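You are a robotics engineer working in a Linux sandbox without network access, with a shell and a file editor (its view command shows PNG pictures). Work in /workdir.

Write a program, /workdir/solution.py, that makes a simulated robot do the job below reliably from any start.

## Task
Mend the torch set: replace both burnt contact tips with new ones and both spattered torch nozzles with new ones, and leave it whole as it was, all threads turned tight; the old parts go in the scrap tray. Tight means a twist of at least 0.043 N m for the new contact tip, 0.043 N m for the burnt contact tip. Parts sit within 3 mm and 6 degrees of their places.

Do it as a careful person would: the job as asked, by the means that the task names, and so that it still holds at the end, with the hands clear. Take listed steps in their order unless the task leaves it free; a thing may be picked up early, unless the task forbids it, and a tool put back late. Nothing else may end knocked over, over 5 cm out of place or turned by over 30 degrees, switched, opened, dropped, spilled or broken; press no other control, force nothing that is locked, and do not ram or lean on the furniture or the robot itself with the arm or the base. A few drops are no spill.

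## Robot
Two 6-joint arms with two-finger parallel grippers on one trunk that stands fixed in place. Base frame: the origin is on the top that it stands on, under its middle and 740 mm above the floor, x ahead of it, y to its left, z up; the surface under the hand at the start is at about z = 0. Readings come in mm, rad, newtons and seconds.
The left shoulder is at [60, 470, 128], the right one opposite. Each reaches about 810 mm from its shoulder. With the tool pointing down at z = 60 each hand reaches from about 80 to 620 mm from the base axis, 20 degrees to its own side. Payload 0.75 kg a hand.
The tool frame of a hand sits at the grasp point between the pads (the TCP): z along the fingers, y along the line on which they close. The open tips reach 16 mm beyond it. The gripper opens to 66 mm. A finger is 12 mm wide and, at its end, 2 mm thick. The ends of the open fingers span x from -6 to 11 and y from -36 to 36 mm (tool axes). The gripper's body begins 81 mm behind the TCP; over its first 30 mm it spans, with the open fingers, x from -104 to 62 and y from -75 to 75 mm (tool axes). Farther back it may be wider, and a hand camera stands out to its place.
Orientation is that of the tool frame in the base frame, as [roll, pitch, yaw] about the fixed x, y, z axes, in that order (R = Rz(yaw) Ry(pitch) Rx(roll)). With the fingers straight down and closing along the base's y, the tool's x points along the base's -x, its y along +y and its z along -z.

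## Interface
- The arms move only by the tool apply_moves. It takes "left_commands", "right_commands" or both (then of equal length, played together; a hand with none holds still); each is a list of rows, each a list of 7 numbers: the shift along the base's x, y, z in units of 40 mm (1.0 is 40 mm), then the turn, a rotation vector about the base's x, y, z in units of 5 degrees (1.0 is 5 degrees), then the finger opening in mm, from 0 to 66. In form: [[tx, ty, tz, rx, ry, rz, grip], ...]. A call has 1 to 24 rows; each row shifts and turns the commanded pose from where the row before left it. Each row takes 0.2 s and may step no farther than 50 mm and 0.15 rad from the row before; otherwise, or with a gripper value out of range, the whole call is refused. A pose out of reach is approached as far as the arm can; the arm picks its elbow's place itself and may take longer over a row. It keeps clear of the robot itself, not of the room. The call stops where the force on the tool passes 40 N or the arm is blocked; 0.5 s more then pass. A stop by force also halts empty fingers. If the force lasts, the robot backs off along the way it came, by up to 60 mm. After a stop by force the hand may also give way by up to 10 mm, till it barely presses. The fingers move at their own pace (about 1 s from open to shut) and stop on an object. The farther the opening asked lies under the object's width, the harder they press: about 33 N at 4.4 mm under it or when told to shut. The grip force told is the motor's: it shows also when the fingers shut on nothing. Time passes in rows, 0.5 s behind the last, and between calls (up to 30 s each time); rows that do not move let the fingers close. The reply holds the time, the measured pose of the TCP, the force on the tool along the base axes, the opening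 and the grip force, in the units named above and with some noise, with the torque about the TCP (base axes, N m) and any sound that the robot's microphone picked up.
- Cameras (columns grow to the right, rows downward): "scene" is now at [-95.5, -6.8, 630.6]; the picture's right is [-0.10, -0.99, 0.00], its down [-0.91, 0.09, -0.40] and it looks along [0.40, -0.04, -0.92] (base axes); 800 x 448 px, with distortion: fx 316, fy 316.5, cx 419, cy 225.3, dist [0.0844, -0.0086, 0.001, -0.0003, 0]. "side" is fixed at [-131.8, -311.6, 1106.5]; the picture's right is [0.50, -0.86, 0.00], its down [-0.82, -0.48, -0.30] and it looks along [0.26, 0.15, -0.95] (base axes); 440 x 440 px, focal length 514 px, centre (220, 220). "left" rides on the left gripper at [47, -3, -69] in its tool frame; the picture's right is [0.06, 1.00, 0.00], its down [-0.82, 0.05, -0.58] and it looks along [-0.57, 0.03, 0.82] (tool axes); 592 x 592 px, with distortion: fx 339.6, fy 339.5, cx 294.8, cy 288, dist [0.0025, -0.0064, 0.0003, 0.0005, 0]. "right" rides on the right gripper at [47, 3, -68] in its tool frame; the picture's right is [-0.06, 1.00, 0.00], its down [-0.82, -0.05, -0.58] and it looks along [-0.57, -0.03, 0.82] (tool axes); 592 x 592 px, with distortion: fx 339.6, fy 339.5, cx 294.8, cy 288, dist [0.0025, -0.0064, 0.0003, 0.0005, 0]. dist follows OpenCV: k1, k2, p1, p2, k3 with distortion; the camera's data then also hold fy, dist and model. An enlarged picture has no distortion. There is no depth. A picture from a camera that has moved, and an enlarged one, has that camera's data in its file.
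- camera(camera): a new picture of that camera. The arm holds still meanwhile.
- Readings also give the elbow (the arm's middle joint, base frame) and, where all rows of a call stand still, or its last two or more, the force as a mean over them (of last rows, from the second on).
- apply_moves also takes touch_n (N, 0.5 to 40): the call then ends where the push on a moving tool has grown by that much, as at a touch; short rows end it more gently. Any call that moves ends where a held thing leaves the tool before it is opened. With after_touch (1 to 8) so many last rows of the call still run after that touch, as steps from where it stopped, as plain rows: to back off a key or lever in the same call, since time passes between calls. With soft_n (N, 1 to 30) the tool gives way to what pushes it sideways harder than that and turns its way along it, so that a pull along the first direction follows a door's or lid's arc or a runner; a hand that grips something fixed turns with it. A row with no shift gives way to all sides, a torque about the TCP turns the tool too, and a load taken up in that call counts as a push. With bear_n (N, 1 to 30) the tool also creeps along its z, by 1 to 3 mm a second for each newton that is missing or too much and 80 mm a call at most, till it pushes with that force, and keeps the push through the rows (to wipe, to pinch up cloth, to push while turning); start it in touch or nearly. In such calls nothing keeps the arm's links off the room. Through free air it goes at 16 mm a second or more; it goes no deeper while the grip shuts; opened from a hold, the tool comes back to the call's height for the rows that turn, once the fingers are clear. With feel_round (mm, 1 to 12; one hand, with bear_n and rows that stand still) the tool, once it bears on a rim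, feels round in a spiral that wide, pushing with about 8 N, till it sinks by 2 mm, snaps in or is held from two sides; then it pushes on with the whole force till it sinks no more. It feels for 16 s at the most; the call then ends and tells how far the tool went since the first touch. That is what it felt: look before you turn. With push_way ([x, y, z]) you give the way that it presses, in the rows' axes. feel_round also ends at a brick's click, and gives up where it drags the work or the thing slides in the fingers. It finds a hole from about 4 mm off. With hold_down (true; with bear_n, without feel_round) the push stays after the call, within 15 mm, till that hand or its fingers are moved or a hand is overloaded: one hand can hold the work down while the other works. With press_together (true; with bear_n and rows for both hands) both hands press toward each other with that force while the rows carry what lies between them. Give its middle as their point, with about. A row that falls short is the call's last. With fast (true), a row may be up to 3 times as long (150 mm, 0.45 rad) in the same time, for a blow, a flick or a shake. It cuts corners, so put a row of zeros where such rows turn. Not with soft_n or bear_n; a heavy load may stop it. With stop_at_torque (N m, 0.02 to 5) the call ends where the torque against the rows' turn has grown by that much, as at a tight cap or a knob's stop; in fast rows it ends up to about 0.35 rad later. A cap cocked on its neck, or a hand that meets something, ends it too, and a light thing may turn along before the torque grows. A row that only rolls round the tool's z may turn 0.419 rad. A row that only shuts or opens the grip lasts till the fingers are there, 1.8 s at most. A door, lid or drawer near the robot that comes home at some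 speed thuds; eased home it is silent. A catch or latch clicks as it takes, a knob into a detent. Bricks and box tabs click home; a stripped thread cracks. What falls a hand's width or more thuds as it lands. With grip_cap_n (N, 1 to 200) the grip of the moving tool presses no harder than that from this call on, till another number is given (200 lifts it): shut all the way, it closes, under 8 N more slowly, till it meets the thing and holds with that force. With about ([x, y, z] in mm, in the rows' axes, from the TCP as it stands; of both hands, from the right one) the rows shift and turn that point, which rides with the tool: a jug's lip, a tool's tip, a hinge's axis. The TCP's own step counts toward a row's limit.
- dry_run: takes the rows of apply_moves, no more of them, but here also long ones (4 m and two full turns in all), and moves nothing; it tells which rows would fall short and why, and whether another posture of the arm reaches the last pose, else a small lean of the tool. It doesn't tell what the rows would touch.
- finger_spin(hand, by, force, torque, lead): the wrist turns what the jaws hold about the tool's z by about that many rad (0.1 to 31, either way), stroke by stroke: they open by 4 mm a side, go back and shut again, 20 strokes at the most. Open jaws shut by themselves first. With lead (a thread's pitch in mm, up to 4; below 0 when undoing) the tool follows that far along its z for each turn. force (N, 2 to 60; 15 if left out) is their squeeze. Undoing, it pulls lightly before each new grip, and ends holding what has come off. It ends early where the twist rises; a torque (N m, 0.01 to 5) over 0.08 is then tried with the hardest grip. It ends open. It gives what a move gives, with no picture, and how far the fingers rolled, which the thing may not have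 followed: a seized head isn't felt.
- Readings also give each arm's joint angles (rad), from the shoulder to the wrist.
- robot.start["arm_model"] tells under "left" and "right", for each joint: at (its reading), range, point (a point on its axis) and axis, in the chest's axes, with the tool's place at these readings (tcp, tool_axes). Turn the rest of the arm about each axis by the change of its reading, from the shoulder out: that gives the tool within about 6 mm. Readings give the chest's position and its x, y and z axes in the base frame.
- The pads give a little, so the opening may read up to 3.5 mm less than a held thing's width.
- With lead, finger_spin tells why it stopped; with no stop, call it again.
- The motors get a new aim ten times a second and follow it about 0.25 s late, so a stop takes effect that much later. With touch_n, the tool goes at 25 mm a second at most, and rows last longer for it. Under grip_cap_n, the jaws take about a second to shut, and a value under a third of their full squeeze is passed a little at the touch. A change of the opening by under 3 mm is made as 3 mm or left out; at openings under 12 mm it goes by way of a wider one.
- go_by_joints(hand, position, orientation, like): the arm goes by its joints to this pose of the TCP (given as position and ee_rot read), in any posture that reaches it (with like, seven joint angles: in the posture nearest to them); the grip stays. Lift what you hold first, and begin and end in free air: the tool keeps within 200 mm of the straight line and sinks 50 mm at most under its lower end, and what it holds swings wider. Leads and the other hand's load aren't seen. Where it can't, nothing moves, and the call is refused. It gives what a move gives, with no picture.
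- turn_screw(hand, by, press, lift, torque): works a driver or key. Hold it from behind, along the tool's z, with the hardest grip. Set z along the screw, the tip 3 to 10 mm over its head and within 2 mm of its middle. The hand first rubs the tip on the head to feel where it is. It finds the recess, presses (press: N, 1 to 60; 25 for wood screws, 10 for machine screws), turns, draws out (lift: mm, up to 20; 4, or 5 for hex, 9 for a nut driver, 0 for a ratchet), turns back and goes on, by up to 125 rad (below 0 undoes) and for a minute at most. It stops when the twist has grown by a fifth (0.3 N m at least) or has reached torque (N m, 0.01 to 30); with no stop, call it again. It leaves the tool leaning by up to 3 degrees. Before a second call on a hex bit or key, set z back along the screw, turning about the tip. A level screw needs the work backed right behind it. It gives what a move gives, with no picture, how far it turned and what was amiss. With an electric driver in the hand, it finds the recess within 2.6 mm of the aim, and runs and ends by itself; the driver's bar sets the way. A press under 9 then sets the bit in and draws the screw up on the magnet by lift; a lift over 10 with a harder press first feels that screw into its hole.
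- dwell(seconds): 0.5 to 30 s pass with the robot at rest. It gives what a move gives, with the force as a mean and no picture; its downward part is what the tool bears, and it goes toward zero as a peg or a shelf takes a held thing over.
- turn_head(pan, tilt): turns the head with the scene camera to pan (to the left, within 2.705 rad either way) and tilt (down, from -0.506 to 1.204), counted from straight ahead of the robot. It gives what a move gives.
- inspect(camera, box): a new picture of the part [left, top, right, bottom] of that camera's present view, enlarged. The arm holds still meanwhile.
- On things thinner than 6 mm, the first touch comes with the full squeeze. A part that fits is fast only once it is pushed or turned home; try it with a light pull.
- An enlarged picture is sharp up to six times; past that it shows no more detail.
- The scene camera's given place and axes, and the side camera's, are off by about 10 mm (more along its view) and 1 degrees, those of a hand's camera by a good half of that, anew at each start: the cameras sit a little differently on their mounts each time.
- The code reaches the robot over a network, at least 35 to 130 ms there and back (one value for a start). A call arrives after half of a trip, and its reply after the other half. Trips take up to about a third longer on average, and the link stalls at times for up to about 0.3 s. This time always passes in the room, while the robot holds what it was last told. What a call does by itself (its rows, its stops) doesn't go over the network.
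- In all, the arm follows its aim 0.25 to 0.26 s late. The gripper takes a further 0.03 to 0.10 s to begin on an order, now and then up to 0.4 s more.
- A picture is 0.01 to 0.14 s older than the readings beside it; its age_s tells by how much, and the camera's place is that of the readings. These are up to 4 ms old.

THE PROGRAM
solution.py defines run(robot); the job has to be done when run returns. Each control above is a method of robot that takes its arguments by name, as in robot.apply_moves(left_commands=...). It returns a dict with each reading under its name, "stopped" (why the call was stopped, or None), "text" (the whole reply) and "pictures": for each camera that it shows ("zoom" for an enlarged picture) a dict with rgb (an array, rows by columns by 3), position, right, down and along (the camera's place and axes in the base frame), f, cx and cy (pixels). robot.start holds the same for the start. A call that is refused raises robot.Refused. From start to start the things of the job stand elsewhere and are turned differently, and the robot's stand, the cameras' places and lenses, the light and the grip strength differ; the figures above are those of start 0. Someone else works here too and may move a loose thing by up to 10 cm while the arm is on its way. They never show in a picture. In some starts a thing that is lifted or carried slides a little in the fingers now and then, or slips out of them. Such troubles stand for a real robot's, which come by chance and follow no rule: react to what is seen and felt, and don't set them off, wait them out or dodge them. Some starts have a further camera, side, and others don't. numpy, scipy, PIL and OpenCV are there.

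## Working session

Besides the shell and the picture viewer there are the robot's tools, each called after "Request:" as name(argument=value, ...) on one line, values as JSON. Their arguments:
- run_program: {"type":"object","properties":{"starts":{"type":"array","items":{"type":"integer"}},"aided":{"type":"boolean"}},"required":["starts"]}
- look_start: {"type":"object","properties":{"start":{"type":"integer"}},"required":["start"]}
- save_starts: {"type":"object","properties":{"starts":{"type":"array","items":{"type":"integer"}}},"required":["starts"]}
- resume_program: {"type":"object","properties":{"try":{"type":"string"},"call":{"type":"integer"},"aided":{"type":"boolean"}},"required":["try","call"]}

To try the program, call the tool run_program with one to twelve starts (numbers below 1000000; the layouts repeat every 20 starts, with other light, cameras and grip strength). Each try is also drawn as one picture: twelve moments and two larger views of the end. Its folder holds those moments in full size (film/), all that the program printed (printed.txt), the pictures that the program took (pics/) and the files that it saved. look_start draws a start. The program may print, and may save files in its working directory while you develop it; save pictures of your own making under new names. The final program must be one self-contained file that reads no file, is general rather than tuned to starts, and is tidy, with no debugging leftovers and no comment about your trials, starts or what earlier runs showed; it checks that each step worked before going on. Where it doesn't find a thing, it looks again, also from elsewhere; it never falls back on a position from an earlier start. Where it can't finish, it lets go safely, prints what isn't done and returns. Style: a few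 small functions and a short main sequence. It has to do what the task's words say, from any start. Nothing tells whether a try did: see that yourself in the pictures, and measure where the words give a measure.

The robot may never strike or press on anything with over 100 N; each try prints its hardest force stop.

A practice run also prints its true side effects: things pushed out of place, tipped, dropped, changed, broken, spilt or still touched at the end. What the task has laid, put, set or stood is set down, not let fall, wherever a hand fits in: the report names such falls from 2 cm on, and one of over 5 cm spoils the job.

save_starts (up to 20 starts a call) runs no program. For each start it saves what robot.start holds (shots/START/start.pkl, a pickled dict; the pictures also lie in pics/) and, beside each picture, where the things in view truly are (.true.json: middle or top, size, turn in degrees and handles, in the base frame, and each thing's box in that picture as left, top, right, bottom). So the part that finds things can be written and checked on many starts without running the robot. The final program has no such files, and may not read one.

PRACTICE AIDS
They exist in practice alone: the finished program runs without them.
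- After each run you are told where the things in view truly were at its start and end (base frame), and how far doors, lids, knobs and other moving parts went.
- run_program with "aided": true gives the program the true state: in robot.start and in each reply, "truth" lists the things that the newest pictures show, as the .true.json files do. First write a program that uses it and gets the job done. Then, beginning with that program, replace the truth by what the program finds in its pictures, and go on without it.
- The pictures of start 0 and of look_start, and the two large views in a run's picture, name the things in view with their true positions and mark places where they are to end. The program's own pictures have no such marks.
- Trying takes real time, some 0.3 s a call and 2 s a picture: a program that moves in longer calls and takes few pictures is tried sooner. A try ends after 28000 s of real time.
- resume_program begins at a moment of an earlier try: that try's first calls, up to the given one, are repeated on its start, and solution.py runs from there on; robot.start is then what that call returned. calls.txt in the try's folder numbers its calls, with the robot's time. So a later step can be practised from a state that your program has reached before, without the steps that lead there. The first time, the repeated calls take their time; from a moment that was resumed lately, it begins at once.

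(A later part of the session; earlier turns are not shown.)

View /workdir/runs/030_start308/film.png

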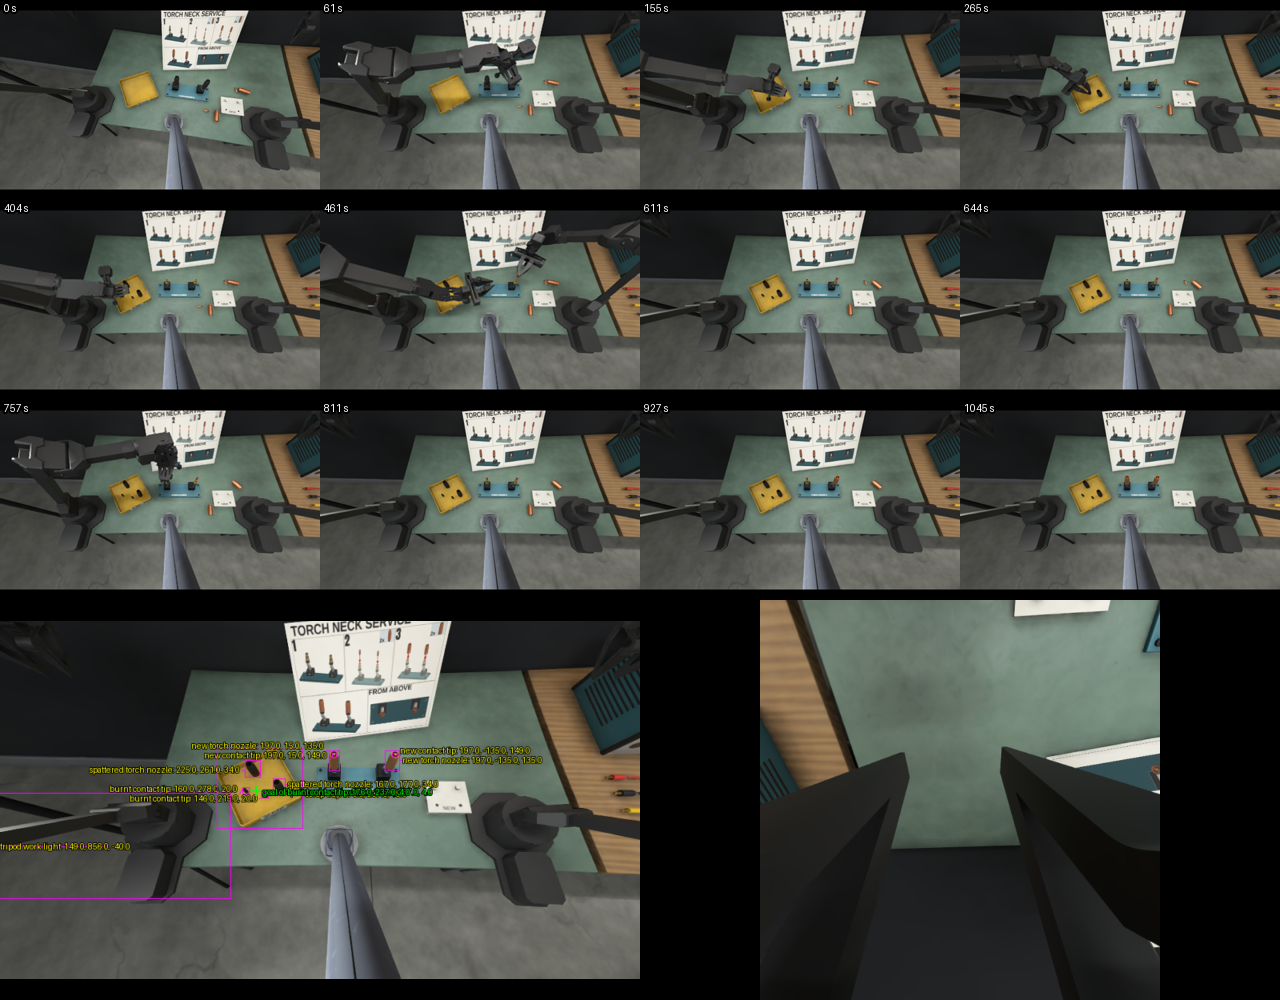

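```bash
cd /workdir; sed -n 420,900p solution.py
```

```text
def find_leaflet(view):
    """The pose of the leaflet's foot (x away from the robot) and the half width that it may span, or None."""
    feet = []
    for pixels in regions(view, WHITE):
        rim = view.on_table(cv2.convexHull(pixels)[:, 0])
        rim = cv2.approxPolyDP(rim[:, :2].astype(np.float32), 8, True)[:, 0]
        for a, b in zip(rim, np.roll(rim, -1, 0)):
            middle, (dx, dy) = (a + b) / 2, (b - a) * np.sign(b[1] - a[1])
            if abs(dy) > 200 and abs(dx) < dy and 150 < middle[0] < 600 and abs(middle[1]) < 450:
                feet.append((shift(*middle) @ turn('z', np.arctan2(-dx, dy)), max(215, 425 - norm(b - a) / 2)))
    return min(feet, key=lambda foot: foot[0][0, 3], default=None)


# ---------------------------------------------------------------- moving

UPPER_ARM, FOREARM, HAND, KINK = 305.85, 300, 199.7, 0.1959
LOWEST_JOINTS = np.array([-2.9, -1.7, 0.3, -2.85, 0.35, -2.85])
HIGHEST_JOINTS = np.array([2.9, 1.15, 3.0, 2.85, 2.15, 2.85])
ERROR_SIGMA = np.array([0.015, 0.006, 0.006, 0.035, 0.035, 0.035, 10, 10, 10])
TRAVEL_HEIGHT = 195
BACK_OFF = shift(z=-45)


def reach(q):
    """How far the wrist stands out from the shoulder."""
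    return UPPER_ARM * np.sin(q[..., 1] + KINK) + FOREARM * np.sin(q[..., 1] + q[..., 2])


def in_range(q):
    return ((q >= LOWEST_JOINTS) & (q <= HIGHEST_JOINTS)).all(-1) & (reach(q) > 70)


class Rig:
    """The robot with its latest readings and all that it has heard."""

    def __init__(self, robot):
        self.robot, self.readings, self.sounds = robot, dict(robot.start), []

    def call(self, name, **arguments):
        try:
            reply = getattr(self.robot, name)(**arguments)
        except self.robot.Refused as reason:
            raise Trouble(f'{name} was refused: {reason}')
        self.readings.update(reply)
        self.sounds += [line for line in reply['text'].splitlines() if line.startswith('heard')]
        return reply

    def picture(self, camera, eye=None, focus=None):
        """A whole picture, or an enlarged one that shows the points focus to the camera at eye."""
        if focus is None:
            return self.call('camera', camera=camera)['pictures'][camera]
        lens = self.robot.start['pictures'][camera]
        size, seen = np.array(lens['rgb'].shape[1::-1]), moved(inv(eye), focus)
        uv = seen[:, :2] / seen[:, 2:] * lens['f'] + (lens['cx'], lens['cy'])
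        half = size / 2 * np.clip((np.ptp(uv, axis=0) / size).max(), 1 / 6, 1)
        middle = np.clip((uv.min(0) + uv.max(0)) / 2, half, size - half)
        box = [int(edge) for edge in (*(middle - half), *(middle + half))]
        return self.call('inspect', camera=camera, box=box)['pictures']['zoom']


class Arm:
    """One arm. Its true pose follows from its readings, joint offsets and a shift (error), which are
    fitted to sightings of the fixture. aim is the commanded posture, load the part in its fingers."""

    def __init__(self, rig, side):
        self.rig, self.side, self.sign = rig, side, 1 if side == 'right' else -1
        self.shoulder = shift(60, -470 * self.sign, 128)
        self.error, self.sightings, self.extra_slack = np.zeros(9), [], np.zeros((2, 6))
        self.aim, self.opening, self.load, self.mount = self.q, 66, None, None

    def chain(self, q):
        """Poses of the elbow, the wrist and the tool for joint angles."""
        q = np.moveaxis(q, -1, 0)
        elbow = self.shoulder @ turn('z', q[0]) @ turn('y', q[1] + KINK) @ shift(z=UPPER_ARM)
        wrist = elbow @ turn('y', q[2] - KINK - np.pi / 2) @ shift(x=FOREARM)
        tool = wrist @ turn('x', q[3]) @ turn('y', q[4]) @ turn('x', q[5]) @ turned('y', 90) @ shift(z=HAND)
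        return elbow, wrist, tool

    def solve(self, T):
        """Joint angles for tool poses; out of reach, they lie outside their range."""
        x, y, z = np.moveaxis((inv(self.shoulder) @ T @ shift(z=-HAND))[..., :3, 3], -1, 0)
        span, rise = np.sqrt(x * x + y * y + z * z), np.arctan2(z, np.hypot(x, y))
        upper, fore = (np.arccos(np.clip((a * a + span * span - b * b) / (2 * a * span), -1, 1))
                       for a, b in ((UPPER_ARM, FOREARM), (FOREARM, UPPER_ARM)))
        yaw = np.arctan2(y, x)
        W = turn('y', rise - fore) @ turn('z', -yaw) @ T @ turned('y', -90)
        return np.stack([yaw, np.pi / 2 - rise - upper - KINK, upper + fore + KINK,
                         np.arctan2(W[..., 1, 0], -W[..., 2, 0]), np.arccos(np.clip(W[..., 0, 0], -1, 1)),
                         np.arctan2(W[..., 0, 1], W[..., 0, 2])], -1)

    def joints(self, T):
        return self.solve(pose(-self.error[6:]) @ T) - self.error[:6]

    def links(self, q):
        return [pose(self.error[6:]) @ T for T in self.chain(q + self.error[:6])]

    def reading(self, name):
        return self.rig.readings[f'{self.side}_{name}']

    @property
    def q(self):
        R = Rotation.from_euler('xyz', self.reading('ee_rot')).as_matrix()
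        return self.solve(pose(self.reading('position'), R))

    @property
    def pose(self):
        return self.links(self.q)[2]

    def learn(self, true_pose):
        """Refits the error to all sightings; the newest counts most."""
        self.sightings.append((self.q, true_pose))
        weights = [0.8] * (len(self.sightings) - 1) + [3]

        def misfit(x):
            self.error = x * ERROR_SIGMA
            return np.concatenate([x] + [untwist(inv(T) @ self.links(q)[2]) * (1, 1, 1, 150, 150, 150) * weight
                                         for (q, T), weight in zip(self.sightings, weights)])
        misfit(least_squares(misfit, self.error / ERROR_SIGMA).x)

    def solids(self):
        elbow, wrist, tool = self.links(self.q)
        ends = [T[:3, 3] for T in (self.shoulder, elbow, wrist)]
        blocks = HAND_BLOCKS + [((-15, -50, -81), (20, 50, 16))]
        return [rod(*ends[:2], 45), rod(*ends[1:], 40), *(block(tool, *corners) for corners in blocks)]

    def cover(self):
        """Convex clouds round the fingers, the hand and the links."""
        elbow, wrist, tool = self.links(self.q)
        grown = np.add(FINGER_SECTIONS, (0.5, -1.5, 1.5, -0.3, 1.5))
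        hand = finger(self.reading('width'), *grown) + [cuboid(*corners) for corners in HAND_BLOCKS]
        return [*(moved(tool, cloud) for cloud in hand), moved(wrist, cuboid((-FOREARM, -35, -35), (35, 35, 35), 70)),
                moved(elbow, cuboid((-40, -40, -UPPER_ARM), (40, 40, 40), 80))]

    def view(self, focus=None, cover=()):
        eye = self.pose @ self.mount
        return View(self.rig.picture(self.side, eye, focus), eye, self.cover()[:2] + list(cover))

    def room(self, q, solids, opening, load=None):
        """For each posture, the clearance that is left over the margins; far below zero if it is out of range."""
        _, wrist, tool = self.links(q)
        groups = [(moved(tool, np.vstack(finger(opening, *FINGER_SECTIONS))), 0), (moved(tool, HAND_POINTS), 6),
                  (moved(wrist, np.outer(np.linspace(-FOREARM, 0, 12), (1, 0, 0))), 45)]
        if load:
            groups.append((moved(tool, part_points(load)), 0))
        margins = np.concatenate([np.full(points.shape[-2], margin) for points, margin in groups])
        room = clearance(solids, np.concatenate([points for points, _ in groups], -2), margins)
        return np.where(in_range(q), room, -1000)

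    def rate(self, goals, solids, opening, close=True):
        """For each goal, the room there up to what is enough, less a little for strained postures.
        Goals close to things are rated with the ways in from above and along the fingers."""
        poses = [shift(z=z) @ goals for z in (4, 30, 60)] + [shift(z=4) @ goals @ BACK_OFF] if close else [goals]
        q, enough = self.joints(np.stack(poses, -3)), 4.5 if close else 25
        able = in_range(q).all(-1) & (np.ptp(q, axis=-2) < 1.2).all(-1)
        strain = (((2 * q - LOWEST_JOINTS - HIGHEST_JOINTS) / (HIGHEST_JOINTS - LOWEST_JOINTS)) ** 6).max((-1, -2))
        room = np.full(able.shape, -1000.)
        if able.any():
            room[able] = np.minimum(self.room(q[able], solids, opening).min(-1), enough) - strain[able]
        return room

    def rows(self, aims):
        """The argument that leads the arm through the postures aims."""
        T = self.chain(np.vstack([self.aim, aims]))[2]
        turns = Rotation.from_matrix(T[1:, :3, :3] @ inv(T[:-1, :3, :3])).as_rotvec(degrees=True)
        rows = np.c_[np.diff(T[:, :3, 3], axis=0) / 40, turns / 5, np.full(len(turns), self.opening)]
        return {f'{self.side}_commands': rows.tolist()}

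    def allowed(self, goal):
        """Whether the robot, which keeps clear of itself, lets the tool come down to goal and rise again."""
        if clearance(ROBOT_SOLIDS, goal[None, :3, 3]) > 100:
            return True
        low = shift(z=-10) @ goal
        way = self.joints(np.vstack([line(shift(z=10) @ goal @ BACK_OFF, low, 9), line(low, shift(z=60) @ goal, 7)]))
        aims = np.vstack([np.linspace(self.aim, way[0], 8)[1:-1], way])
        return 'fall short' not in self.rig.call('dry_run', **self.rows(aims))['text']

    def follow(self, aims, **options):
        """Sends postures as rows and returns why they were stopped, if they were."""
        for part in np.split(aims, range(24, len(aims), 24)):
            reply = self.rig.call('apply_moves', **self.rows(part), **options)
            self.aim, stopped, short = part[-1], reply['stopped'], 'out of reach' in reply['text']
            if short and apart(self.links(self.aim)[2], self.pose) > 30:
                stopped = 'fell short'
            if stopped or short or 'bear_n' in options:
                self.command(self.q + self.slack(self.q).mean(0))
            if stopped:
                return stopped

    def command(self, aim):
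        """Sets the commanded posture outright. Rows are relative, and a stop leaves their origin unknown."""
        self.aim, T = aim, self.chain(aim)[2]
        like = np.insert(aim * (self.sign, 1, 1, self.sign, 1, self.sign), 2, 0)
        self.rig.call('go_by_joints', hand=self.side, position=T[:3, 3].tolist(), like=like.tolist(),
                      orientation=Rotation.from_matrix(T[:3, :3]).as_euler('xyz').tolist())

    def run(self, aims):
        if stopped := self.follow(aims):
            raise Trouble(f"the {self.side} arm {stopped.split(';')[0]}")
        if self.load and self.reading('width') < 4:
            raise Trouble(f'the {self.load.kind.name} has slipped out of the {self.side} hand')

    def slack(self, q):
        """How far friction and weight leave each joint off its aim while it moves down (row 0) or up (row 1)."""
        _, wrist, tool = self.chain(q)
        sag = np.cross(tool[:3, 2], (0, 0, 1)) @ (wrist @ turn('x', q[3]))[:3, :2] * (7, 4)
        middle = np.r_[0, 2 - 0.0575 * reach(q), -6.5, sag, 0]
        friction = np.r_[3.5, 6 + 0.0375 * reach(q), 7.5, 3.8, 3.3, 3.6]
        return (middle + np.outer((-1, 1), friction)) / 1000 + self.extra_slack

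    def glide(self, goal, step=15):
        """Moves straight to goal, leading each joint by its slack, and rests in the middle of the slack."""
        here = self.pose
        path = self.joints(line(here, goal, int(max(apart(here, goal) / step, angle(here, goal) / 0.08)) + 1))
        path = path.clip(LOWEST_JOINTS - 0.03, HIGHEST_JOINTS + 0.03)
        ways = np.sign(np.diff(np.vstack([self.q, path]), axis=0)) * (abs(path - self.q).max(0) > 0.001)
        low, high = self.slack(path[-1])
        aims = path + (low + high) / 2 + ways * (high - low) / 2
        self.run(self.spaced(self.aim, *aims, aims[-1], aims[-1], path[-1] + (low + high) / 2))
        return np.array([ways[-1] < 0, ways[-1] > 0])

    def settle(self, goal, tolerance, step=15):
        """Glides to goal in free air until it is there, and learns the slack on the way."""
        for _ in range(6):
            used = self.glide(goal, step)
            miss = np.clip(self.joints(goal) - self.q, -0.012, 0.012)
            self.extra_slack = np.clip(self.extra_slack + 0.35 * used * miss, -0.018, 0.018)
            if apart(self.pose, goal) < tolerance and angle(self.pose, goal) < 0.02 * tolerance:
                return

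    def lower(self, goal):
        """Glides down to goal in short steps, and ends early where the hand is held up."""
        for T in line(self.pose, goal, int(apart(self.pose, goal) / 6) + 1):
            self.glide(T, 4)
            if self.pose[2, 3] > T[2, 3] + 8:
                return

    def roll(self, radians, step=0.4, **options):
        """Turns the last joint alone."""
        count = int(abs(radians) / step) + 1
        return self.follow(self.aim + np.outer(np.arange(1, count + 1) / count, (0, 0, 0, 0, 0, radians)), **options)

    def open(self, opening):
        self.opening, self.load = min(opening, 66), None
        self.follow(self.aim[None])

    def shut(self, width, force=200):
        """Shuts the fingers on a thing that should be about width wide."""
        self.opening = 0
        self.follow(self.aim[None], grip_cap_n=force)
        if not self.holds(width):
            raise Trouble(f"the {self.side} hand shut to {self.reading('width')} mm instead of {width}")

    def holds(self, width):
        return width - 4 < self.reading('width') < width + 1.5

    def overhead(self, T, solids):
        """The pose over T at which all hangs above the fixture, or the highest free one on the way.
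        With a load, the way slants if it gets higher so."""
        points = np.vstack([HAND_POINTS, (0, 0, 16), *([part_points(self.load)] if self.load else [])])
        heights = np.linspace(0, max(0, TRAVEL_HEIGHT - moved(T, points)[:, 2].min()), 11)
        ways = np.vstack([(0, 0, 1), *(lathe((slant, 1))[::6] for slant in (0.3, 0.8) if self.load)])
        poses = pose(ways[:, None] * heights[:, None]) @ T
        q = self.joints(poses)
        room = self.room(q, solids, max(self.opening, self.reading('width')), self.load)
        free = (room[:, 1:] > min(room[0, 0], 3) - 1) & in_range(q[:, 1:]) & (abs(np.diff(q, axis=1)) < 0.5).all(-1)
        steps = np.cumprod(free, 1).sum(1)
        way = 0 if steps[0] == steps.max() else np.lexsort([room.clip(0, 20).sum(1), steps])[-1]
        return poses[way, steps[way]]

    def spaced(self, *postures):
        """Postures a row apart on the straight ways between the given ones."""
        legs = []
        for a, b in zip(postures, postures[1:]):
            T = self.chain(np.linspace(a, b, 21))[2]
            count = 20 * max(apart(T[1:], T[:-1]).max() / 40, angle(T[1:], T[:-1]).max() / 0.14)
            legs.append(np.linspace(a, b, int(count) + 2)[1:])
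        return np.vstack(legs)

    def route(self, goal, solids):
        """A free way in joint space to the posture goal: straight, or by way of another posture."""
        def room(q):
            return self.room(q, solids, max(self.opening, self.reading('width')), self.load).min()
        needed, rng = min(20, room(goal) - 1, max(room(self.q), -5) - 1), np.random.default_rng(0)
        for spread in np.linspace(0, 1, 150):
            via = np.clip((self.q + goal) / 2 + spread * rng.normal(size=6), LOWEST_JOINTS, HIGHEST_JOINTS)
            if room(via) >= needed and room(self.spaced(self.q, via, goal)[1:]) >= needed:
                return self.spaced(self.aim, via, goal)
        raise Trouble(f'the {self.side} arm finds no free way')

    def travel(self, goal, solids):
        """Goes up, across and down to goal."""
        up, over = self.overhead(self.pose, solids), self.overhead(goal, solids)
        if apart(up, self.pose) > 5:
            self.glide(up, 25)
        self.run(self.route(self.joints(over), solids))
        self.command(self.aim)
        self.glide(goal, 25)


# ---------------------------------------------------------------- the bench

Neck = namedtuple('Neck', 'side pose parts')


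def ball(centre, radius):
    return cuboid(np.subtract(centre, radius), np.add(centre, radius), 2 * radius)


def neck_body(neck):
    shown = [placed(part.pose, [piece for piece in part.body if piece[0] is not STUB]) for part in neck.parts]
    return sum(shown, placed(neck.pose, NECK))


def steadied(view, neck):
    """The view, with its camera shifted so that the neck is just where the picture shows it."""
    at = pose(neck.pose[:3, 3], view.T[:3, :3])
    seen, share = fit([view], placed(inv(at), neck_body(neck)), at, (2.5, 2.5, 1, 0, 0, 0))
    if share > 0.4:
        view.T = at @ inv(seen) @ view.T
    return view


class Bench:
    """What is known of the things on the table, and the two arms that work there."""

    def __init__(self, robot):
        self.rig = Rig(robot)
        self.arms = {side: Arm(self.rig, side) for side in ('left', 'right')}
        self.eye = self.top = self.fixture = self.tray = self.holder = self.leaflet = None
        self.necks, self.loose, self.scrap, self.failed_grasps, self.retries = [], [], [], [], 0

    def other(self, arm):
        return self.arms['left' if arm.side == 'right' else 'right']

    def neck(self, side):
        return next(neck for neck in self.necks if neck.side == side)

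    def set_fixture(self, T):
        self.fixture, self.necks = T, []
        for y in (-75, 75):
            at = T @ shift(y=y)
            parts = [Part(kind, kind.old, at @ shift(z=kind.home)) for kind in (TIP, NOZZLE)]
            self.necks.append(Neck('left' if at[1, 3] > T[1, 3] else 'right', at, parts))

    def body(self):
        clamps = [(moved(neck.pose, cuboid(*CLAMP)), DARK) for neck in self.necks]
        return placed(self.fixture, [(cuboid(*PLATE), TEAL)]) + clamps + sum(map(neck_body, self.necks), [])

    def supports(self):
        """The flat things that a part may lie on, as (pose, corners)."""
        things = [(np.eye(4), TABLE), (self.fixture, PLATE), (self.holder, HOLDER), (self.tray, TRAY_FLOOR)]
        return [(T, corners) for T, corners in things if T is not None]

    def support_height(self, point):
        return max(high[2] for T, (low, high) in self.supports()
                   if distance(block(T, low, high), np.r_[point[:2], 0]) < 1)

    def things(self, without=None):
        """Solids round all that stands on the table, and the wall behind it."""
        base = pose(np.mean([arm.error[6:] for arm in self.arms.values()], 0))
        solids = [(base @ T, half, radius) for T, half, radius in ROBOT_SOLIDS]
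        solids += [block(T, *corners) for T, corners in self.supports()[1:] if T is not self.tray]
        solids += [part_solid(part) for part in self.loose + sum((neck.parts for neck in self.necks), [])
                   if part is not without]
        for neck in self.necks:
            solids += [block(neck.pose, *CLAMP), *rods(neck.pose, NECK_RODS)]
        if self.top is not None:
            solids.append(block(shift(x=self.top[1, 0]), *WALL))
        if self.tray is not None:
            solids += [block(self.tray @ turned('z', 90 * k), (91, -95, 0), TRAY[1]) for k in range(4)]
            solids += [part_solid(part._replace(pose=self.tray @ part.pose)) for part in self.scrap]
        if self.holder is not None:
            solids += rods(self.holder, HOLDER_PEGS)
        if self.leaflet is not None:
            foot, width = self.leaflet
            solids.append(block(foot @ turned('y', 19), (-5, -width - 10, 0), (200, width + 10, 290)))
        return solids

    def solids(self, arm, without=None):
        """All that the arm has to keep clear of."""
        return self.things(without) + [block(np.eye(4), *TABLE)] + self.other(arm).solids()

    def travel(self, arm, goal):
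        arm.travel(goal, self.solids(arm))

    def park(self, *arms):
        for arm in arms or self.arms.values():
            goal = shift(260, -470 * arm.sign, 335) @ aimed(180, 90)
            if apart(arm.pose, goal) > 60:
                self.travel(arm, goal)

    def best(self, arm, goals):
        """The one of the tool poses goals with the most room."""
        room = arm.rate(np.array(goals), self.solids(arm), 66, False)
        if room.max() < -4:
            raise Trouble(f'the {arm.side} arm has no room there')
        return goals[room.argmax()]

    def scene(self, focus=None, cover=()):
        cover = [cloud for arm in self.arms.values() for cloud in arm.cover()] + list(cover)
        return View(self.rig.picture('scene', self.eye, focus), self.eye, cover)

    def locate(self):
        """Finds the fixture, and corrects the head camera's pose so that the fixture stands level on the table."""
        self.park()
        for pan in (0, -0.5, 0.5):
            self.rig.call('turn_head', pan=pan, tilt=1.2)
            picture = self.rig.picture('scene')
            self.eye = stated_pose(picture)
            whole = View(picture, self.eye)
            for plate in islice(patches(whole, find_top(whole), TEAL, (258, 88), 11, 0.3), 4):
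                self.set_fixture(np.eye(4))
                guess = plate @ turned('z', 90) @ shift(z=-11)
                view = self.scene(moved(guess, cuboid((-60, -145, 0), (60, 145, 170))))
                T, share = clearest(fit([view], self.body(), guess @ turned('z', degrees), (8, 8, 15, 1, 1, 5))
                                    for degrees in (0, 180))
                if share > 0.5:
                    centre = pose(self.eye[:3, 3])
                    level = centre @ twist([0, 0, 0, *np.cross(T[:3, 2], (0, 0, 1))]) @ inv(centre)
                    level = shift(z=-(level @ T)[2, 3]) @ level
                    self.eye = level @ self.eye
                    return self.set_fixture(level @ T)
        self.fixture, self.necks = None, []
        raise Trouble('the torch fixture is not in sight')

    def sight(self, arm):
        """Corrects the arm's pose by a picture of the fixture from its hand."""
        T, rough = arm.pose, len(arm.sightings) < 3
        view = arm.view(cover=self.other(arm).cover())
        seen, share = fit([view], placed(inv(T), self.body()), T, np.repeat((9, 3) if rough else (3, 1), 3))
        if share < (0.5 if rough else 0.3):
            raise Trouble(f'the {arm.side} hand does not see the fixture')
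        arm.learn(T @ inv(seen) @ T)

    def calibrate(self, arm):
        """Finds where the hand camera sits from the fingers in its picture, then the arm's error."""
        own, far = self.neck(arm.side), self.neck(self.other(arm).side)
        arm.sightings = []
        arm.open(66)
        for neck, height, azimuth, pitch in ((own, 250, -150, 90), (own, 290, 115, 22), (far, 275, 85, 50)):
            at = pose(neck.pose[:3, 3] + (0, 0, height)) @ turned('z', 4 * (-1) ** self.retries * self.retries)
            self.travel(arm, self.best(arm, [at @ aimed(azimuth * arm.sign + d, pitch) for d in (0, -15, 15)]))
            if arm.mount is None:
                picture = self.rig.picture(arm.side)
                view = View(picture, inv(arm.pose) @ stated_pose(picture))
                fingers = [(cloud, DARK) for cloud in finger(arm.reading('width'), FINGER_END, FINGER_MIDDLE)]
                roots = [(cloud, OTHER) for cloud in finger(arm.reading('width'), FINGER_MIDDLE, FINGER_ROOT)]
                T, share = fit([view], fingers + roots, np.eye(4), (7, 7, 7, 0.6, 0.6, 0.6))
                if share < 0.4:
                    raise Trouble(f'the {arm.side} hand does not see its fingers')
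                arm.mount = inv(T) @ view.T
            self.sight(arm)
        self.park(arm)

    def viewpoint(self, arm, target, elevations, span, azimuth):
        """A tool pose whose camera looks at target from span away, unhindered and as near to azimuth as may be."""
        solids, turns = self.solids(arm), np.arange(-180, 180, 20)
        goals, scores = [], []
        for offset, elevation in product(turns, elevations):
            ray = target - np.outer(np.linspace(45, span, 25), aimed(azimuth + offset, elevation)[:3, 2])
            goals.append(pose(ray[-1]) @ aimed(azimuth + offset, elevation - 15) @ pose(-arm.mount[:3, 3]))
            scores.append(min(clearance(solids, ray), 20) - abs(offset) / 20)
        room = arm.rate(np.array(goals), solids, 66, False)
        if room.max() < 5:
            raise Trouble(f'the {arm.side} hand finds no place to look from')
        return goals[np.argmax(np.where(room >= 5, room + scores, -1000))]

    def find_box(self, view, tint, corners, last):
        """The level pose of a box, turned as near as its symmetry allows to the pose last; or None."""
        size = np.subtract(corners[1], corners[0])
        for guess in islice(patches(view, self.top, tint, size[:2], 0.7 * size[2], 0.3), 2):
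            T, share = fit([view], [(cuboid(*corners), tint)], guess @ shift(z=-guess[2, 3]), (8, 8, 0, 0, 0, 6))
            if share > 0.4:
                return min((T @ turned('z', a) for a in range(0, 360, 90 if size[0] == size[1] else 180)),
                           key=lambda option: angle(option, last))

    def hiding(self):
        """Clouds round the things that hide parts or could be taken for them."""
        clouds = [cloud for cloud, _ in self.body()[1:]]
```

```bash
cd /workdir; sed -n 900,1421p solution.py
```

```text
        clouds = [cloud for cloud, _ in self.body()[1:]]
        for neck in self.necks:
            clouds += [moved(neck.pose, lathe((13, 40), (13, 100))), *(part_points(part, 5) for part in neck.parts)]
        if self.tray is not None:
            clouds += [moved(self.tray, part_points(part)) for part in self.scrap]
        if self.leaflet is not None:
            foot, width = self.leaflet
            clouds.append(moved(foot @ turned('y', 19), cuboid((0, -width, 15), (1, width, 290), 300)))
        return clouds

    def in_tray(self, point):
        return self.tray is not None and distance(block(self.tray, *TRAY), np.r_[point[:2], 15]) < 0

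    def find_parts(self, look, wanted, in_tray=False):
        """Adds to the loose parts those of wanted, a list of (kind, body, count), that look(focus, cover) shows.
        Old parts are sought either in the tray or outside it."""
        view = look(None, self.hiding())
        for kind, body, count in wanted:
            view.cover += [part_points(part) for part in self.loose]
            spots = patches(view, self.top, body[-1][1], (kind.length, 2 * kind.radius), kind.radius + 3, 0.2)
            for spot in islice(spots, 7):
                known = any(distance(part_solid(part), spot[:3, 3]) < 0 for part in self.loose)
                if len(self.lying(body)) < count and not known:
                    if body is kind.new or self.in_tray(spot[:3, 3]) == in_tray:
                        self.loose += self.part_at(look(ball(spot[:3, 3], 45), self.hiding()), spot, kind, body)

    def part_at(self, view, spot, kind, body):
        """A list of the part that the view shows lying or standing at a spot, if it shows one."""
        ground, ray = self.support_height(spot[:3, 3]), spot[:3, 3] - view.T[:3, 3]
        lying, standing = (pose(spot[:3, 3] + ray * (ground + height - spot[2, 3]) / ray[2], spot[:3, :3])
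                           for height in (kind.radius, kind.length / 2))
        T, share = fit_loose(view, Part(kind, body, along(lying @ turned('y', 90))))
        if share < 0.85:
            T, share = clearest([(T, share), fit_loose(view, Part(kind, body, standing))])
        return [self.rested(Part(kind, body, T), view.T)] if share > 0.65 else []

    def rested(self, part, eye):
        """The part, moved along the line of sight until it lies on what is under it."""
        ray = part.pose[:3, 3] - eye[:3, 3]
        slides = pose(np.outer(np.linspace(-20, 20, 81), ray / norm(ray)))
        gaps = clearance([block(T, *corners) for T, corners in self.supports()], moved(slides, part_points(part)))
        return part._replace(pose=slides[np.argmax(gaps < -0.5)] @ part.pose)

    def lying(self, body):
        return [part for part in self.loose if part.body is body]

    def survey(self):
        """Looks over the table from the head, with the arms out of the way."""
        self.park()
        view = self.scene()
        self.top = find_top(view)
        self.tray = self.find_box(view, YELLOW, TRAY, np.eye(4) if self.tray is None else self.tray)
        self.holder = self.find_box(view, WHITE, HOLDER, turned('z', 90))
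        self.leaflet, self.loose = find_leaflet(view), []
        fitted = [part.body for neck in self.necks for part in neck.parts]
        wanted = [(kind, kind.new, 2 - sum(body is kind.new for body in fitted)) for kind in (NOZZLE, TIP)]
        self.find_parts(self.scene, wanted)

    def search(self, kind, body):
        """The loose parts with this body; if the head shows none, the hands look over the table."""
        x, y = self.fixture[:2, 3]
        if not self.lying(body):
            self.park()
            self.find_parts(self.scene, [(kind, body, 1)])
        for side, *target in (('right', x + 90, y - 40), ('left', x + 60, y + 60), ('right', 40, -150),
                              ('right', 380, -380), ('left', 40, 150), ('left', 380, 380)):
            if not self.lying(body):
                arm = self.arms[side]
                self.travel(arm, self.viewpoint(arm, np.r_[target, 0], (60, 80, 100), 330, 90 * arm.sign))
                self.find_parts(arm.view, [(kind, body, 1)])
                self.park(arm)
        return self.lying(body)

    def stow(self, part):
        """Notes a part as scrap that rides with the tray."""
        self.loose = [other for other in self.loose if other is not part]
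        self.scrap.append(part._replace(pose=inv(self.tray) @ part.pose))

    def look_in_tray(self, kind):
        """Looks whether an old part that slipped has fallen into the tray."""
        self.find_parts(self.scene, [(kind, kind.old, 1)], in_tray=True)
        if not self.lying(kind.old):
            return print(f'Not done: an old {kind.name} has slipped and is not to be found.')
        self.stow(self.lying(kind.old)[0])

    def face(self, neck):
        """Corrects the head camera's pose by a close look at the neck."""
        self.eye = steadied(self.scene(ball(neck.pose[:3, 3] + (0, 0, 125), 40)), neck).T

    def check(self, neck, kind, body):
        """Looks from the head whether such a part is the uppermost on the neck, and notes how high it stands."""
        neck.parts[:] = [part for part in neck.parts if part.kind is not kind]
        self.park()
        view = self.scene(ball(neck.pose[:3, 3] + (0, 0, kind.home), 55))
        T, share = clearest(fit([view], body[-1:], neck.pose @ shift(z=height), (0.3, 1.5, 3, 2, 1, 0))
                            for height in (kind.home, kind.loose))
        there = share + coverage(view, body[-1:], T) > 1.1
        if there:
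            neck.parts.append(Part(kind, body, neck.pose @ shift(z=T[2, 3])))
        return there

    def carries(self, neck, kind, body):
        """Whether such a part is on the neck. After a trouble, only a look can tell."""
        return self.check(neck, kind, body) if self.retries else any(part.body is body for part in neck.parts)


# ---------------------------------------------------------------- handling parts

# A grasp is the tool's pose in the part's frame as the fingers shut (tool) and once the part has
# swung into line with the pads (held). Its cost counts against the room that it leaves.
Grasp = namedtuple('Grasp', 'tool held width opening cost')
Plan = namedtuple('Plan', 'room arm part grasp')
NO_PLAN = Plan(-1000, None, None, None)
DIRECT = (0, 15, 30, 45), (0, -15, 15, -30, 30)
RELAY = range(-45, 46, 15), (0, -20, 20, -40, 40, 90)


def pinch(pitch, flip, depth):
    """The tool, in a part's frame, coming from +y with its pads on the part and its tips depth past the axis."""
    return aimed(-90, pitch) @ turned('z', flip) @ shift(x=-3.3, z=depth - FINGER_END[0])


def standing_grasps(part):
    kind = part.kind
    waist = shift(z=kind.waist) if part.pose[2, 2] > 0 else turned('x', 180)
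    tools = [waist @ turned('z', spin) @ pinch(pitch, flip, kind.depth + 3)
             for spin, pitch, flip in product(range(0, 360, 20), (89, 70, 55, 40), (0, 180))]
    return [Grasp(tool, tool, 2 * kind.radius, 2 * kind.radius + 16, 0) for tool in tools]


def lying_grasps(kind, pitches, skews):
    """Grasps across a lying part, askew to it, or by its ends (skew 90), that just clear what it lies on."""
    grasps = []
    for pitch, flip, skew, roll, offset, spare in product(pitches, (0, 180), skews, kind.rolls, kind.offsets, (10, 5)):
        swing, width = (0, kind.length) if skew == 90 else (np.radians(abs(skew)), 2 * kind.radius)
        opening = min(width / np.cos(swing) + 14 * np.tan(swing) + spare, 66)
        start = turned('z', roll) @ pinch(pitch, flip, 0)
        depth = (moved(start, np.vstack(finger(opening, FINGER_END)))[:, 1].min() + kind.depth) / -start[1, 2]
        tool, held = (turned('y', degrees) @ start @ shift(z=depth) for degrees in (skew, 0))
        cost = 1.5 * (spare < 8) + 2 * swing + abs(roll) / 25 + abs(offset) / 30 + abs(pitch) / 90
        if depth > 2 and skew != 90:
            grasps.append(Grasp(shift(z=offset) @ tool, shift(z=offset) @ held, width, opening, cost))
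        elif depth > 2 and roll == 0 and offset == kind.offsets[0]:
            grasps.append(Grasp(tool, tool, width, opening, cost + 0.5))
    return grasps


def spun(T, step=30):
    return np.array([pose(T[:3, 3]) @ turned('z', spin) @ pose(R=T[:3, :3]) for spin in range(0, 360, step)])


def resting(bench, kind, spots, standing):
    """Poses for a part, lying and maybe standing, on those of the spots that are farthest from other things."""
    solids = bench.things()
    spots = [np.r_[spot[:2], bench.support_height(spot)] for spot in spots]
    spots.sort(key=lambda spot: -clearance(solids, ball(spot + (0, 0, 5), 1)))
    ways = [shift(z=kind.radius) @ turned('x', 90), shift(z=kind.length / 2)][:1 + standing]
    return np.vstack([spun(pose(spot) @ way) for spot in spots[:4] for way in ways])


def tray_places(bench, kind):
    if bench.tray is None:
        raise Trouble('the scrap tray is not in sight')
    return resting(bench, kind, moved(bench.tray, np.array(list(product((-45, 0, 45), (-45, 0, 45), [0])))), True)


def table_places(bench, arm, part, standing=False):
    """Free places near the arm. An old part has to stay within reach of the left arm, which serves the tray."""
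    ys = (0, 340) if arm.side == 'left' else (-340, -100) if part.body is part.kind.new else (-40, 120)
    spots = [spot for spot in product(range(60, 340, 20), range(*ys, 20)) if not bench.in_tray(spot)]
    return resting(bench, part.kind, np.array(spots), standing)


def plan(bench, arm, part, ways, places):
    """The grasp that leaves the most room, both at the part and at one of the places.
    ways holds the pitches and skews to try on a lying part."""
    grasps = standing_grasps(part) if upright(part.pose) else lying_grasps(part.kind, *ways)
    tools, solids, best = part.pose @ [grasp.tool for grasp in grasps], bench.solids(arm, part), NO_PLAN
    taking = -np.array([grasp.cost for grasp in grasps], float)
    for opening in {grasp.opening for grasp in grasps}:
        ks = [k for k, grasp in enumerate(grasps) if grasp.opening == opening]
        taking[ks] += arm.rate(tools[ks], solids, opening)
    for failed in bench.failed_grasps:
        taking -= 2 * ((apart(tools, failed) < 30) & (angle(tools, failed) < 0.2))
    promising = (k for k in np.argsort(-taking)[:200]
                 if taking[k] > max(best.room + 0.1, -10) and arm.allowed(tools[k]))
    for k in islice(promising, 40):
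        room = min(taking[k], arm.rate(places @ grasps[k].held, solids, grasps[k].opening).max())
        best = roomiest([best, Plan(room, arm, part, grasps[k])])
    return best


def roomiest(plans):
    return max(plans, key=lambda option: option.room, default=NO_PLAN)


def grab(bench, arm, part, grasp, lift):
    """From the pose behind the grasp: goes in, shuts and lifts the part."""
    goal = part.pose @ grasp.tool
    bench.failed_grasps.append(goal)
    arm.open(grasp.opening)
    arm.settle(goal @ shift(z=-part.kind.depth - part.kind.radius - 5), 1.1)
    arm.glide(goal, 4)
    if apart(arm.pose, goal) > 8:
        raise Trouble(f'the {arm.side} hand does not get to the {part.kind.name}')
    if arm.pose[2, 3] > goal[2, 3] + 2:
        arm.glide(shift(z=0.5) @ arm.pose)
    arm.shut(grasp.width)
    arm.glide(shift(z=lift) @ goal, 8)
    if arm.pose[2, 3] < goal[2, 3] + lift / 2 or not arm.holds(grasp.width):
        if arm.reading('width') > 4:
            arm.lower(goal)
        raise Trouble(f'the {part.kind.name} does not come up')
    bench.failed_grasps.pop()
    arm.load = part._replace(pose=inv(grasp.held))


def pick(bench, arm, part, grasp):
    """Picks up a loose part after a close look. Returns False if it lies otherwise than planned for."""
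    arm.open(max(grasp.opening, 36))
    bench.travel(arm, part.pose @ grasp.tool @ BACK_OFF)
    bench.loose = [other for other in bench.loose if other is not part]
    others = bench.hiding() + [part_points(other) for other in bench.loose]
    view = arm.view(ball(part.pose[:3, 3], part.kind.length / 2 + 16), others)
    T, share = fit_loose(view, part)
    if share < 0.6:
        raise Trouble(f'the {part.kind.name} is no longer where it was')
    seen = part._replace(pose=T)
    if apart(seen.pose, part.pose) > 12 or angle(seen.pose, part.pose) > 0.3:
        bench.loose.append(seen)
        return False
    grab(bench, arm, seen, grasp, 30)
    return True


def best_place(bench, arm, places):
    tools = places @ inv(arm.load.pose)
    room = arm.rate(tools, bench.solids(arm), arm.reading('width') + 10)
    roomy = [k for k in np.argsort(-room) if room[k] > -4]
    if not roomy:
        raise Trouble(f'the {arm.side} arm has no room to put the {arm.load.kind.name} down')
    return places[next((k for k in roomy if arm.allowed(tools[k])), roomy[0])]


def let_go(arm):
    arm.open(max(arm.reading('width') + 10, 20))
    arm.glide(arm.pose @ BACK_OFF, 8)


def set_down(arm, place):
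    """Lowers the load to its place, lets go and returns it as it then stands."""
    part = arm.load._replace(pose=place)
    arm.lower(shift(z=-0.5) @ place @ inv(arm.load.pose))
    let_go(arm)
    return part


def lay_aside(bench, arm, standing=False):
    place = best_place(bench, arm, table_places(bench, arm, arm.load, standing))
    bench.travel(arm, shift(z=35) @ place @ inv(arm.load.pose))
    bench.loose.append(set_down(arm, place))


def plan_relay(bench, parts):
    """The best plan to lay one of the parts on a free spot, whichever way it is taken."""
    return roomiest(plan(bench, arm, part, RELAY, table_places(bench, arm, part))
                    for arm, part in product(bench.arms.values(), parts))


def fetch(bench, arms, kind, body, places):
    """Brings a loose part into one of the arms so that it can go to one of the places, and returns that arm.
    A part that lies badly for that, or else one that is in its way, is first laid on a free spot."""
    for _ in range(6):
        parts = bench.search(kind, body)
        if not parts:
            raise Trouble(f'no {kind.name} is to be found')
        direct = chosen = roomiest(plan(bench, arm, part, DIRECT, places) for arm, part in product(arms, parts))
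        if direct.room < 1.5:
            relay = plan_relay(bench, parts)
            chosen = relay if relay.room > direct.room + 1 else direct
        if chosen.room < 0:
            near = [other for other in bench.loose if any(0 < apart(other.pose, part.pose) < 70 for part in parts)]
            chosen = roomiest([chosen, plan_relay(bench, near)])
        if chosen.room < -8:
            raise Trouble(f'no hand fits in at the {kind.name}')
        bench.park(bench.other(chosen.arm))
        if pick(bench, *chosen[1:]):
            if chosen is direct:
                return chosen.arm
            lay_aside(bench, chosen.arm)
            bench.park()
    raise Trouble(f'the {kind.name} cannot be taken the right way round')


def discard(bench, arm):
    """Sets the load down in the tray, with a look before and after at whether the tray is there."""
    place = best_place(bench, arm, tray_places(bench, arm.load.kind))
    bench.travel(arm, shift(z=60) @ place @ inv(arm.load.pose))
    T, share = fit([bench.scene()], [(cuboid(*TRAY), YELLOW)], bench.tray, (4, 4, 0, 0, 0, 2), False)
    if share < 0.4 or apart(T, bench.tray) > 8:
        raise Trouble('the scrap tray has moved')
    part = set_down(arm, place)
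    bench.survey()
    if not bench.in_tray(place[:3, 3]):
        raise Trouble(f'the old {part.kind.name} is not in the tray')
    bench.stow(part)


# ---------------------------------------------------------------- working on a neck

def watch(bench, arm, neck):
    """Measures where the load sits in the fingers, from the free hand and the head, and returns its pose."""
    part = arm.load._replace(pose=arm.pose @ arm.load.pose)
    focus = np.vstack([ball(part.pose[:3, 3], part.kind.length / 2 + 12), ball(neck.pose[:3, 3] + (0, 0, 115), 22)])
    views = [steadied(bench.other(arm).view(focus, arm.cover()), neck), bench.scene(focus)]
    T, share = fit(views, part.body, part.pose, (2.5, 2.5, 3, 5, 5, 0))
    if share < 0.65:
        T, share = clearest([(T, share), fit(views, part.body, part.pose, (5, 5, 8, 12, 12, 0))])
    if share < 0.45:
        raise Trouble(f'the {part.kind.name} cannot be seen in the fingers')
    arm.load = part._replace(pose=inv(arm.pose) @ T)
    return T


def line_up(bench, arm, neck, place):
    """Moves and looks by turns until the load is seen at a place over the neck."""
    for _ in range(6):
        arm.settle(place @ inv(arm.load.pose), 0.8, 10)
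        T = inv(place) @ watch(bench, arm, neck)
        if norm(T[:3, 3]) < 1.5 and norm(T[:2, 2]) < 0.04:
            return
    raise Trouble(f'the {arm.load.kind.name} cannot be lined up with the neck')


def sink(arm, place):
    """Lowers the load from over a neck to its place there and tells whether it got there.
    A nozzle that catches on a shoulder of the neck feels its way past."""
    def tool_at(height):
        return shift(z=height - kind.loose) @ place @ inv(arm.load.pose)

    def under(height):
        return (arm.pose @ arm.load.pose)[2, 3] < height
    kind = arm.load.kind
    arm.settle(tool_at(kind.entry + 3), 0.6, 6)
    arm.glide(tool_at(kind.seat + 3), 6)
    if under(kind.seat + 9):
        arm.settle(tool_at(kind.seat + 3), 0.6, 6)
        arm.glide(tool_at(kind.loose - 2.5), 3)
    for _ in range(2):
        if kind is NOZZLE and not under(kind.seat - 1.5):
            arm.follow(np.tile(arm.aim, (2, 1)), bear_n=8, feel_round=4, push_way=[0, 0, -1])
    return under(kind.seat - 1.5)


def put_on(bench, arm, neck):
    """Lines the load up over the neck, lowers it until it rests there and lets go."""
    kind, helper = arm.load.kind, bench.other(arm)
    place = best_place(bench, arm, spun(neck.pose @ shift(z=kind.loose), 10))
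    over = shift(z=kind.entry + 17 - kind.loose) @ place
    bench.travel(arm, shift(z=10) @ over @ inv(arm.load.pose))
    facing = np.degrees(np.arctan2(*-arm.pose[1::-1, 2]))
    bench.travel(helper, bench.viewpoint(helper, neck.pose[:3, 3] + (0, 0, kind.entry), (25, 35, 45), 230, facing))
    bench.sight(helper)
    for _ in range(4):
        line_up(bench, arm, neck, over)
        if sink(arm, place):
            neck.parts.append(arm.load._replace(pose=place))
            let_go(arm)
            return bench.park(helper, arm)
    raise Trouble(f'the {kind.name} does not go on the neck')


def from_above(bench, neck, height, opening):
    """Brings the neck's own arm down round what stands on the neck. Returns the arm and its pose."""
    arm = bench.arms[neck.side]
    over = pose(neck.pose[:3, 3] + (0, 0, 225)) @ aimed(-160 * arm.sign, 90)
    arm.open(66)
    bench.travel(arm, over)
    bench.sight(arm)
    arm.open(opening)
    arm.settle(shift(z=-35) @ over, 2)
    return arm, shift(z=height - 225) @ over


def stroke(arm, goal, way, force, **options):
    """One turn of the tip by the wrist: clockwise for way 1. Returns whether it came to a stop."""
    arm.roll(-2.75 * way - arm.aim[5])
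    arm.settle(goal @ turn('z', arm.q[5] - arm.joints(goal)[5]), 1, 8)
    arm.shut(2 * TIP.radius, force)
    stopped = arm.roll(5.3 * way, **options)
    if stopped:
        arm.roll(0.2 * way, 0.05)
    arm.open(20)
    return bool(stopped)


def unscrew(bench, neck):
    arm, goal = from_above(bench, neck, 166, 20)
    for _ in range(4):
        stroke(arm, goal, -1, 200)
    let_go(arm)
    neck.parts[-1] = neck.parts[-1]._replace(pose=neck.pose @ shift(z=TIP.loose))


def tighten(bench, neck):
    """Turns the tip until two strokes in a row are stopped by the twist; the fingers' slip limits that twist."""
    arm, goal = from_above(bench, neck, 166, 20)
    stops = 0
    for _ in range(8):
        stops = stops + 1 if stroke(arm, goal, 1, 24, stop_at_torque=0.05) else 0
        if stops == 2:
            return let_go(arm)
    raise Trouble('the contact tip does not come tight')


def push_home(bench, neck):
    """Pushes the nozzle down, harder each time, until it is heard to snap in."""
    arm, goal = from_above(bench, neck, neck.parts[-1].pose[2, 3] + 8, 40)
    arm.settle(goal, 1.5, 8)
    arm.shut(2 * NOZZLE.radius)
    bench.rig.sounds.clear()
    for force in (22, 26, 30):
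        if not any('snap' in sound for sound in bench.rig.sounds):
            arm.follow(np.tile(arm.aim, (24, 1)), bear_n=force)
    let_go(arm)


# ---------------------------------------------------------------- the job

def prepare(bench):
    bench.locate()
    bench.survey()
    for arm in bench.arms.values():
        bench.calibrate(arm)


def pull_off(bench, neck):
    """Takes the uppermost part off a neck into the left hand, which reaches the tray."""
    left, kind = bench.arms['left'], neck.parts[-1].kind
    if kind is TIP:
        unscrew(bench, neck)
        bench.park(bench.arms['right'])
    part = neck.parts[-1]
    room, _, _, grasp = plan(bench, left, part, DIRECT, tray_places(bench, kind))
    if room < -4:
        raise Trouble(f'no hand fits in at the old {kind.name}')
    left.open(66)
    bench.travel(left, part.pose @ grasp.tool @ BACK_OFF)
    bench.sight(left)
    grab(bench, left, part, grasp, kind.entry - kind.home + kind.length / 2 + 5)
    neck.parts.pop()


def free_hands(bench, keep_old=False):
    """Sets loads down on the table, opens and draws back empty fingers, and parks the arms."""
    bench.rig.call('dwell', seconds=1)
    for arm in bench.arms.values():
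        if not arm.load or arm.reading('width') < 4:
            if arm.pose[2, 3] < 220 or arm.opening == 0:
                let_go(arm)
        elif arm.load.body is arm.load.kind.new or not keep_old:
            lay_aside(bench, arm, standing=not keep_old)
    bench.park()


def recover(bench):
    """After a trouble, starts over with free hands and a fresh look."""
    if bench.retries:
        free_hands(bench, keep_old=True)
        bench.survey()


def scrap(bench, side, kind):
    """Brings a neck's old part into the tray, from the neck or from where it has slipped to."""
    neck, left = bench.neck(side), bench.arms['left']
    recover(bench)
    if not left.load:
        if bench.carries(neck, kind, kind.old):
            pull_off(bench, neck)
        elif bench.search(kind, kind.old):
            fetch(bench, [left], kind, kind.old, tray_places(bench, kind))
        else:
            return bench.look_in_tray(kind)
    discard(bench, left)


def renew(bench, side, kind):
    """Fits a new part to a neck and makes it fast."""
    neck = bench.neck(side)
    recover(bench)
    if not bench.carries(neck, kind, kind.new):
        bench.survey()
        bench.face(neck)
        places = spun(neck.pose @ shift(z=kind.loose), 15)
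        put_on(bench, fetch(bench, bench.arms.values(), kind, kind.new, places), neck)
    (tighten if kind is TIP else push_home)(bench, neck)
    if not bench.check(neck, kind, kind.new) or neck.parts[-1].pose[2, 3] > kind.home + 3:
        raise Trouble(f'the new {kind.name} is not home on its neck')


def attempt(bench, step, *arguments):
    """Tries a step several times and tells whether it worked."""
    for retries in range(6):
        bench.retries = retries
        try:
            step(bench, *arguments)
            return True
        except Trouble as trouble:
            print(f'{step.__name__}: {trouble}')
    return False


def run(robot):
    bench = Bench(robot)
    stages = (scrap, NOZZLE), (scrap, TIP), (renew, TIP), (renew, NOZZLE)
    jobs = [(step, side, kind) for step, kind in stages for side in ('right', 'left')]
    if attempt(bench, prepare):
        while jobs and attempt(bench, *jobs[0]):
            jobs.pop(0)
    attempt(bench, free_hands)
    for step, side, kind in jobs:
        print(f'Not done: {step.__name__} the {side} {kind.name}.')
```

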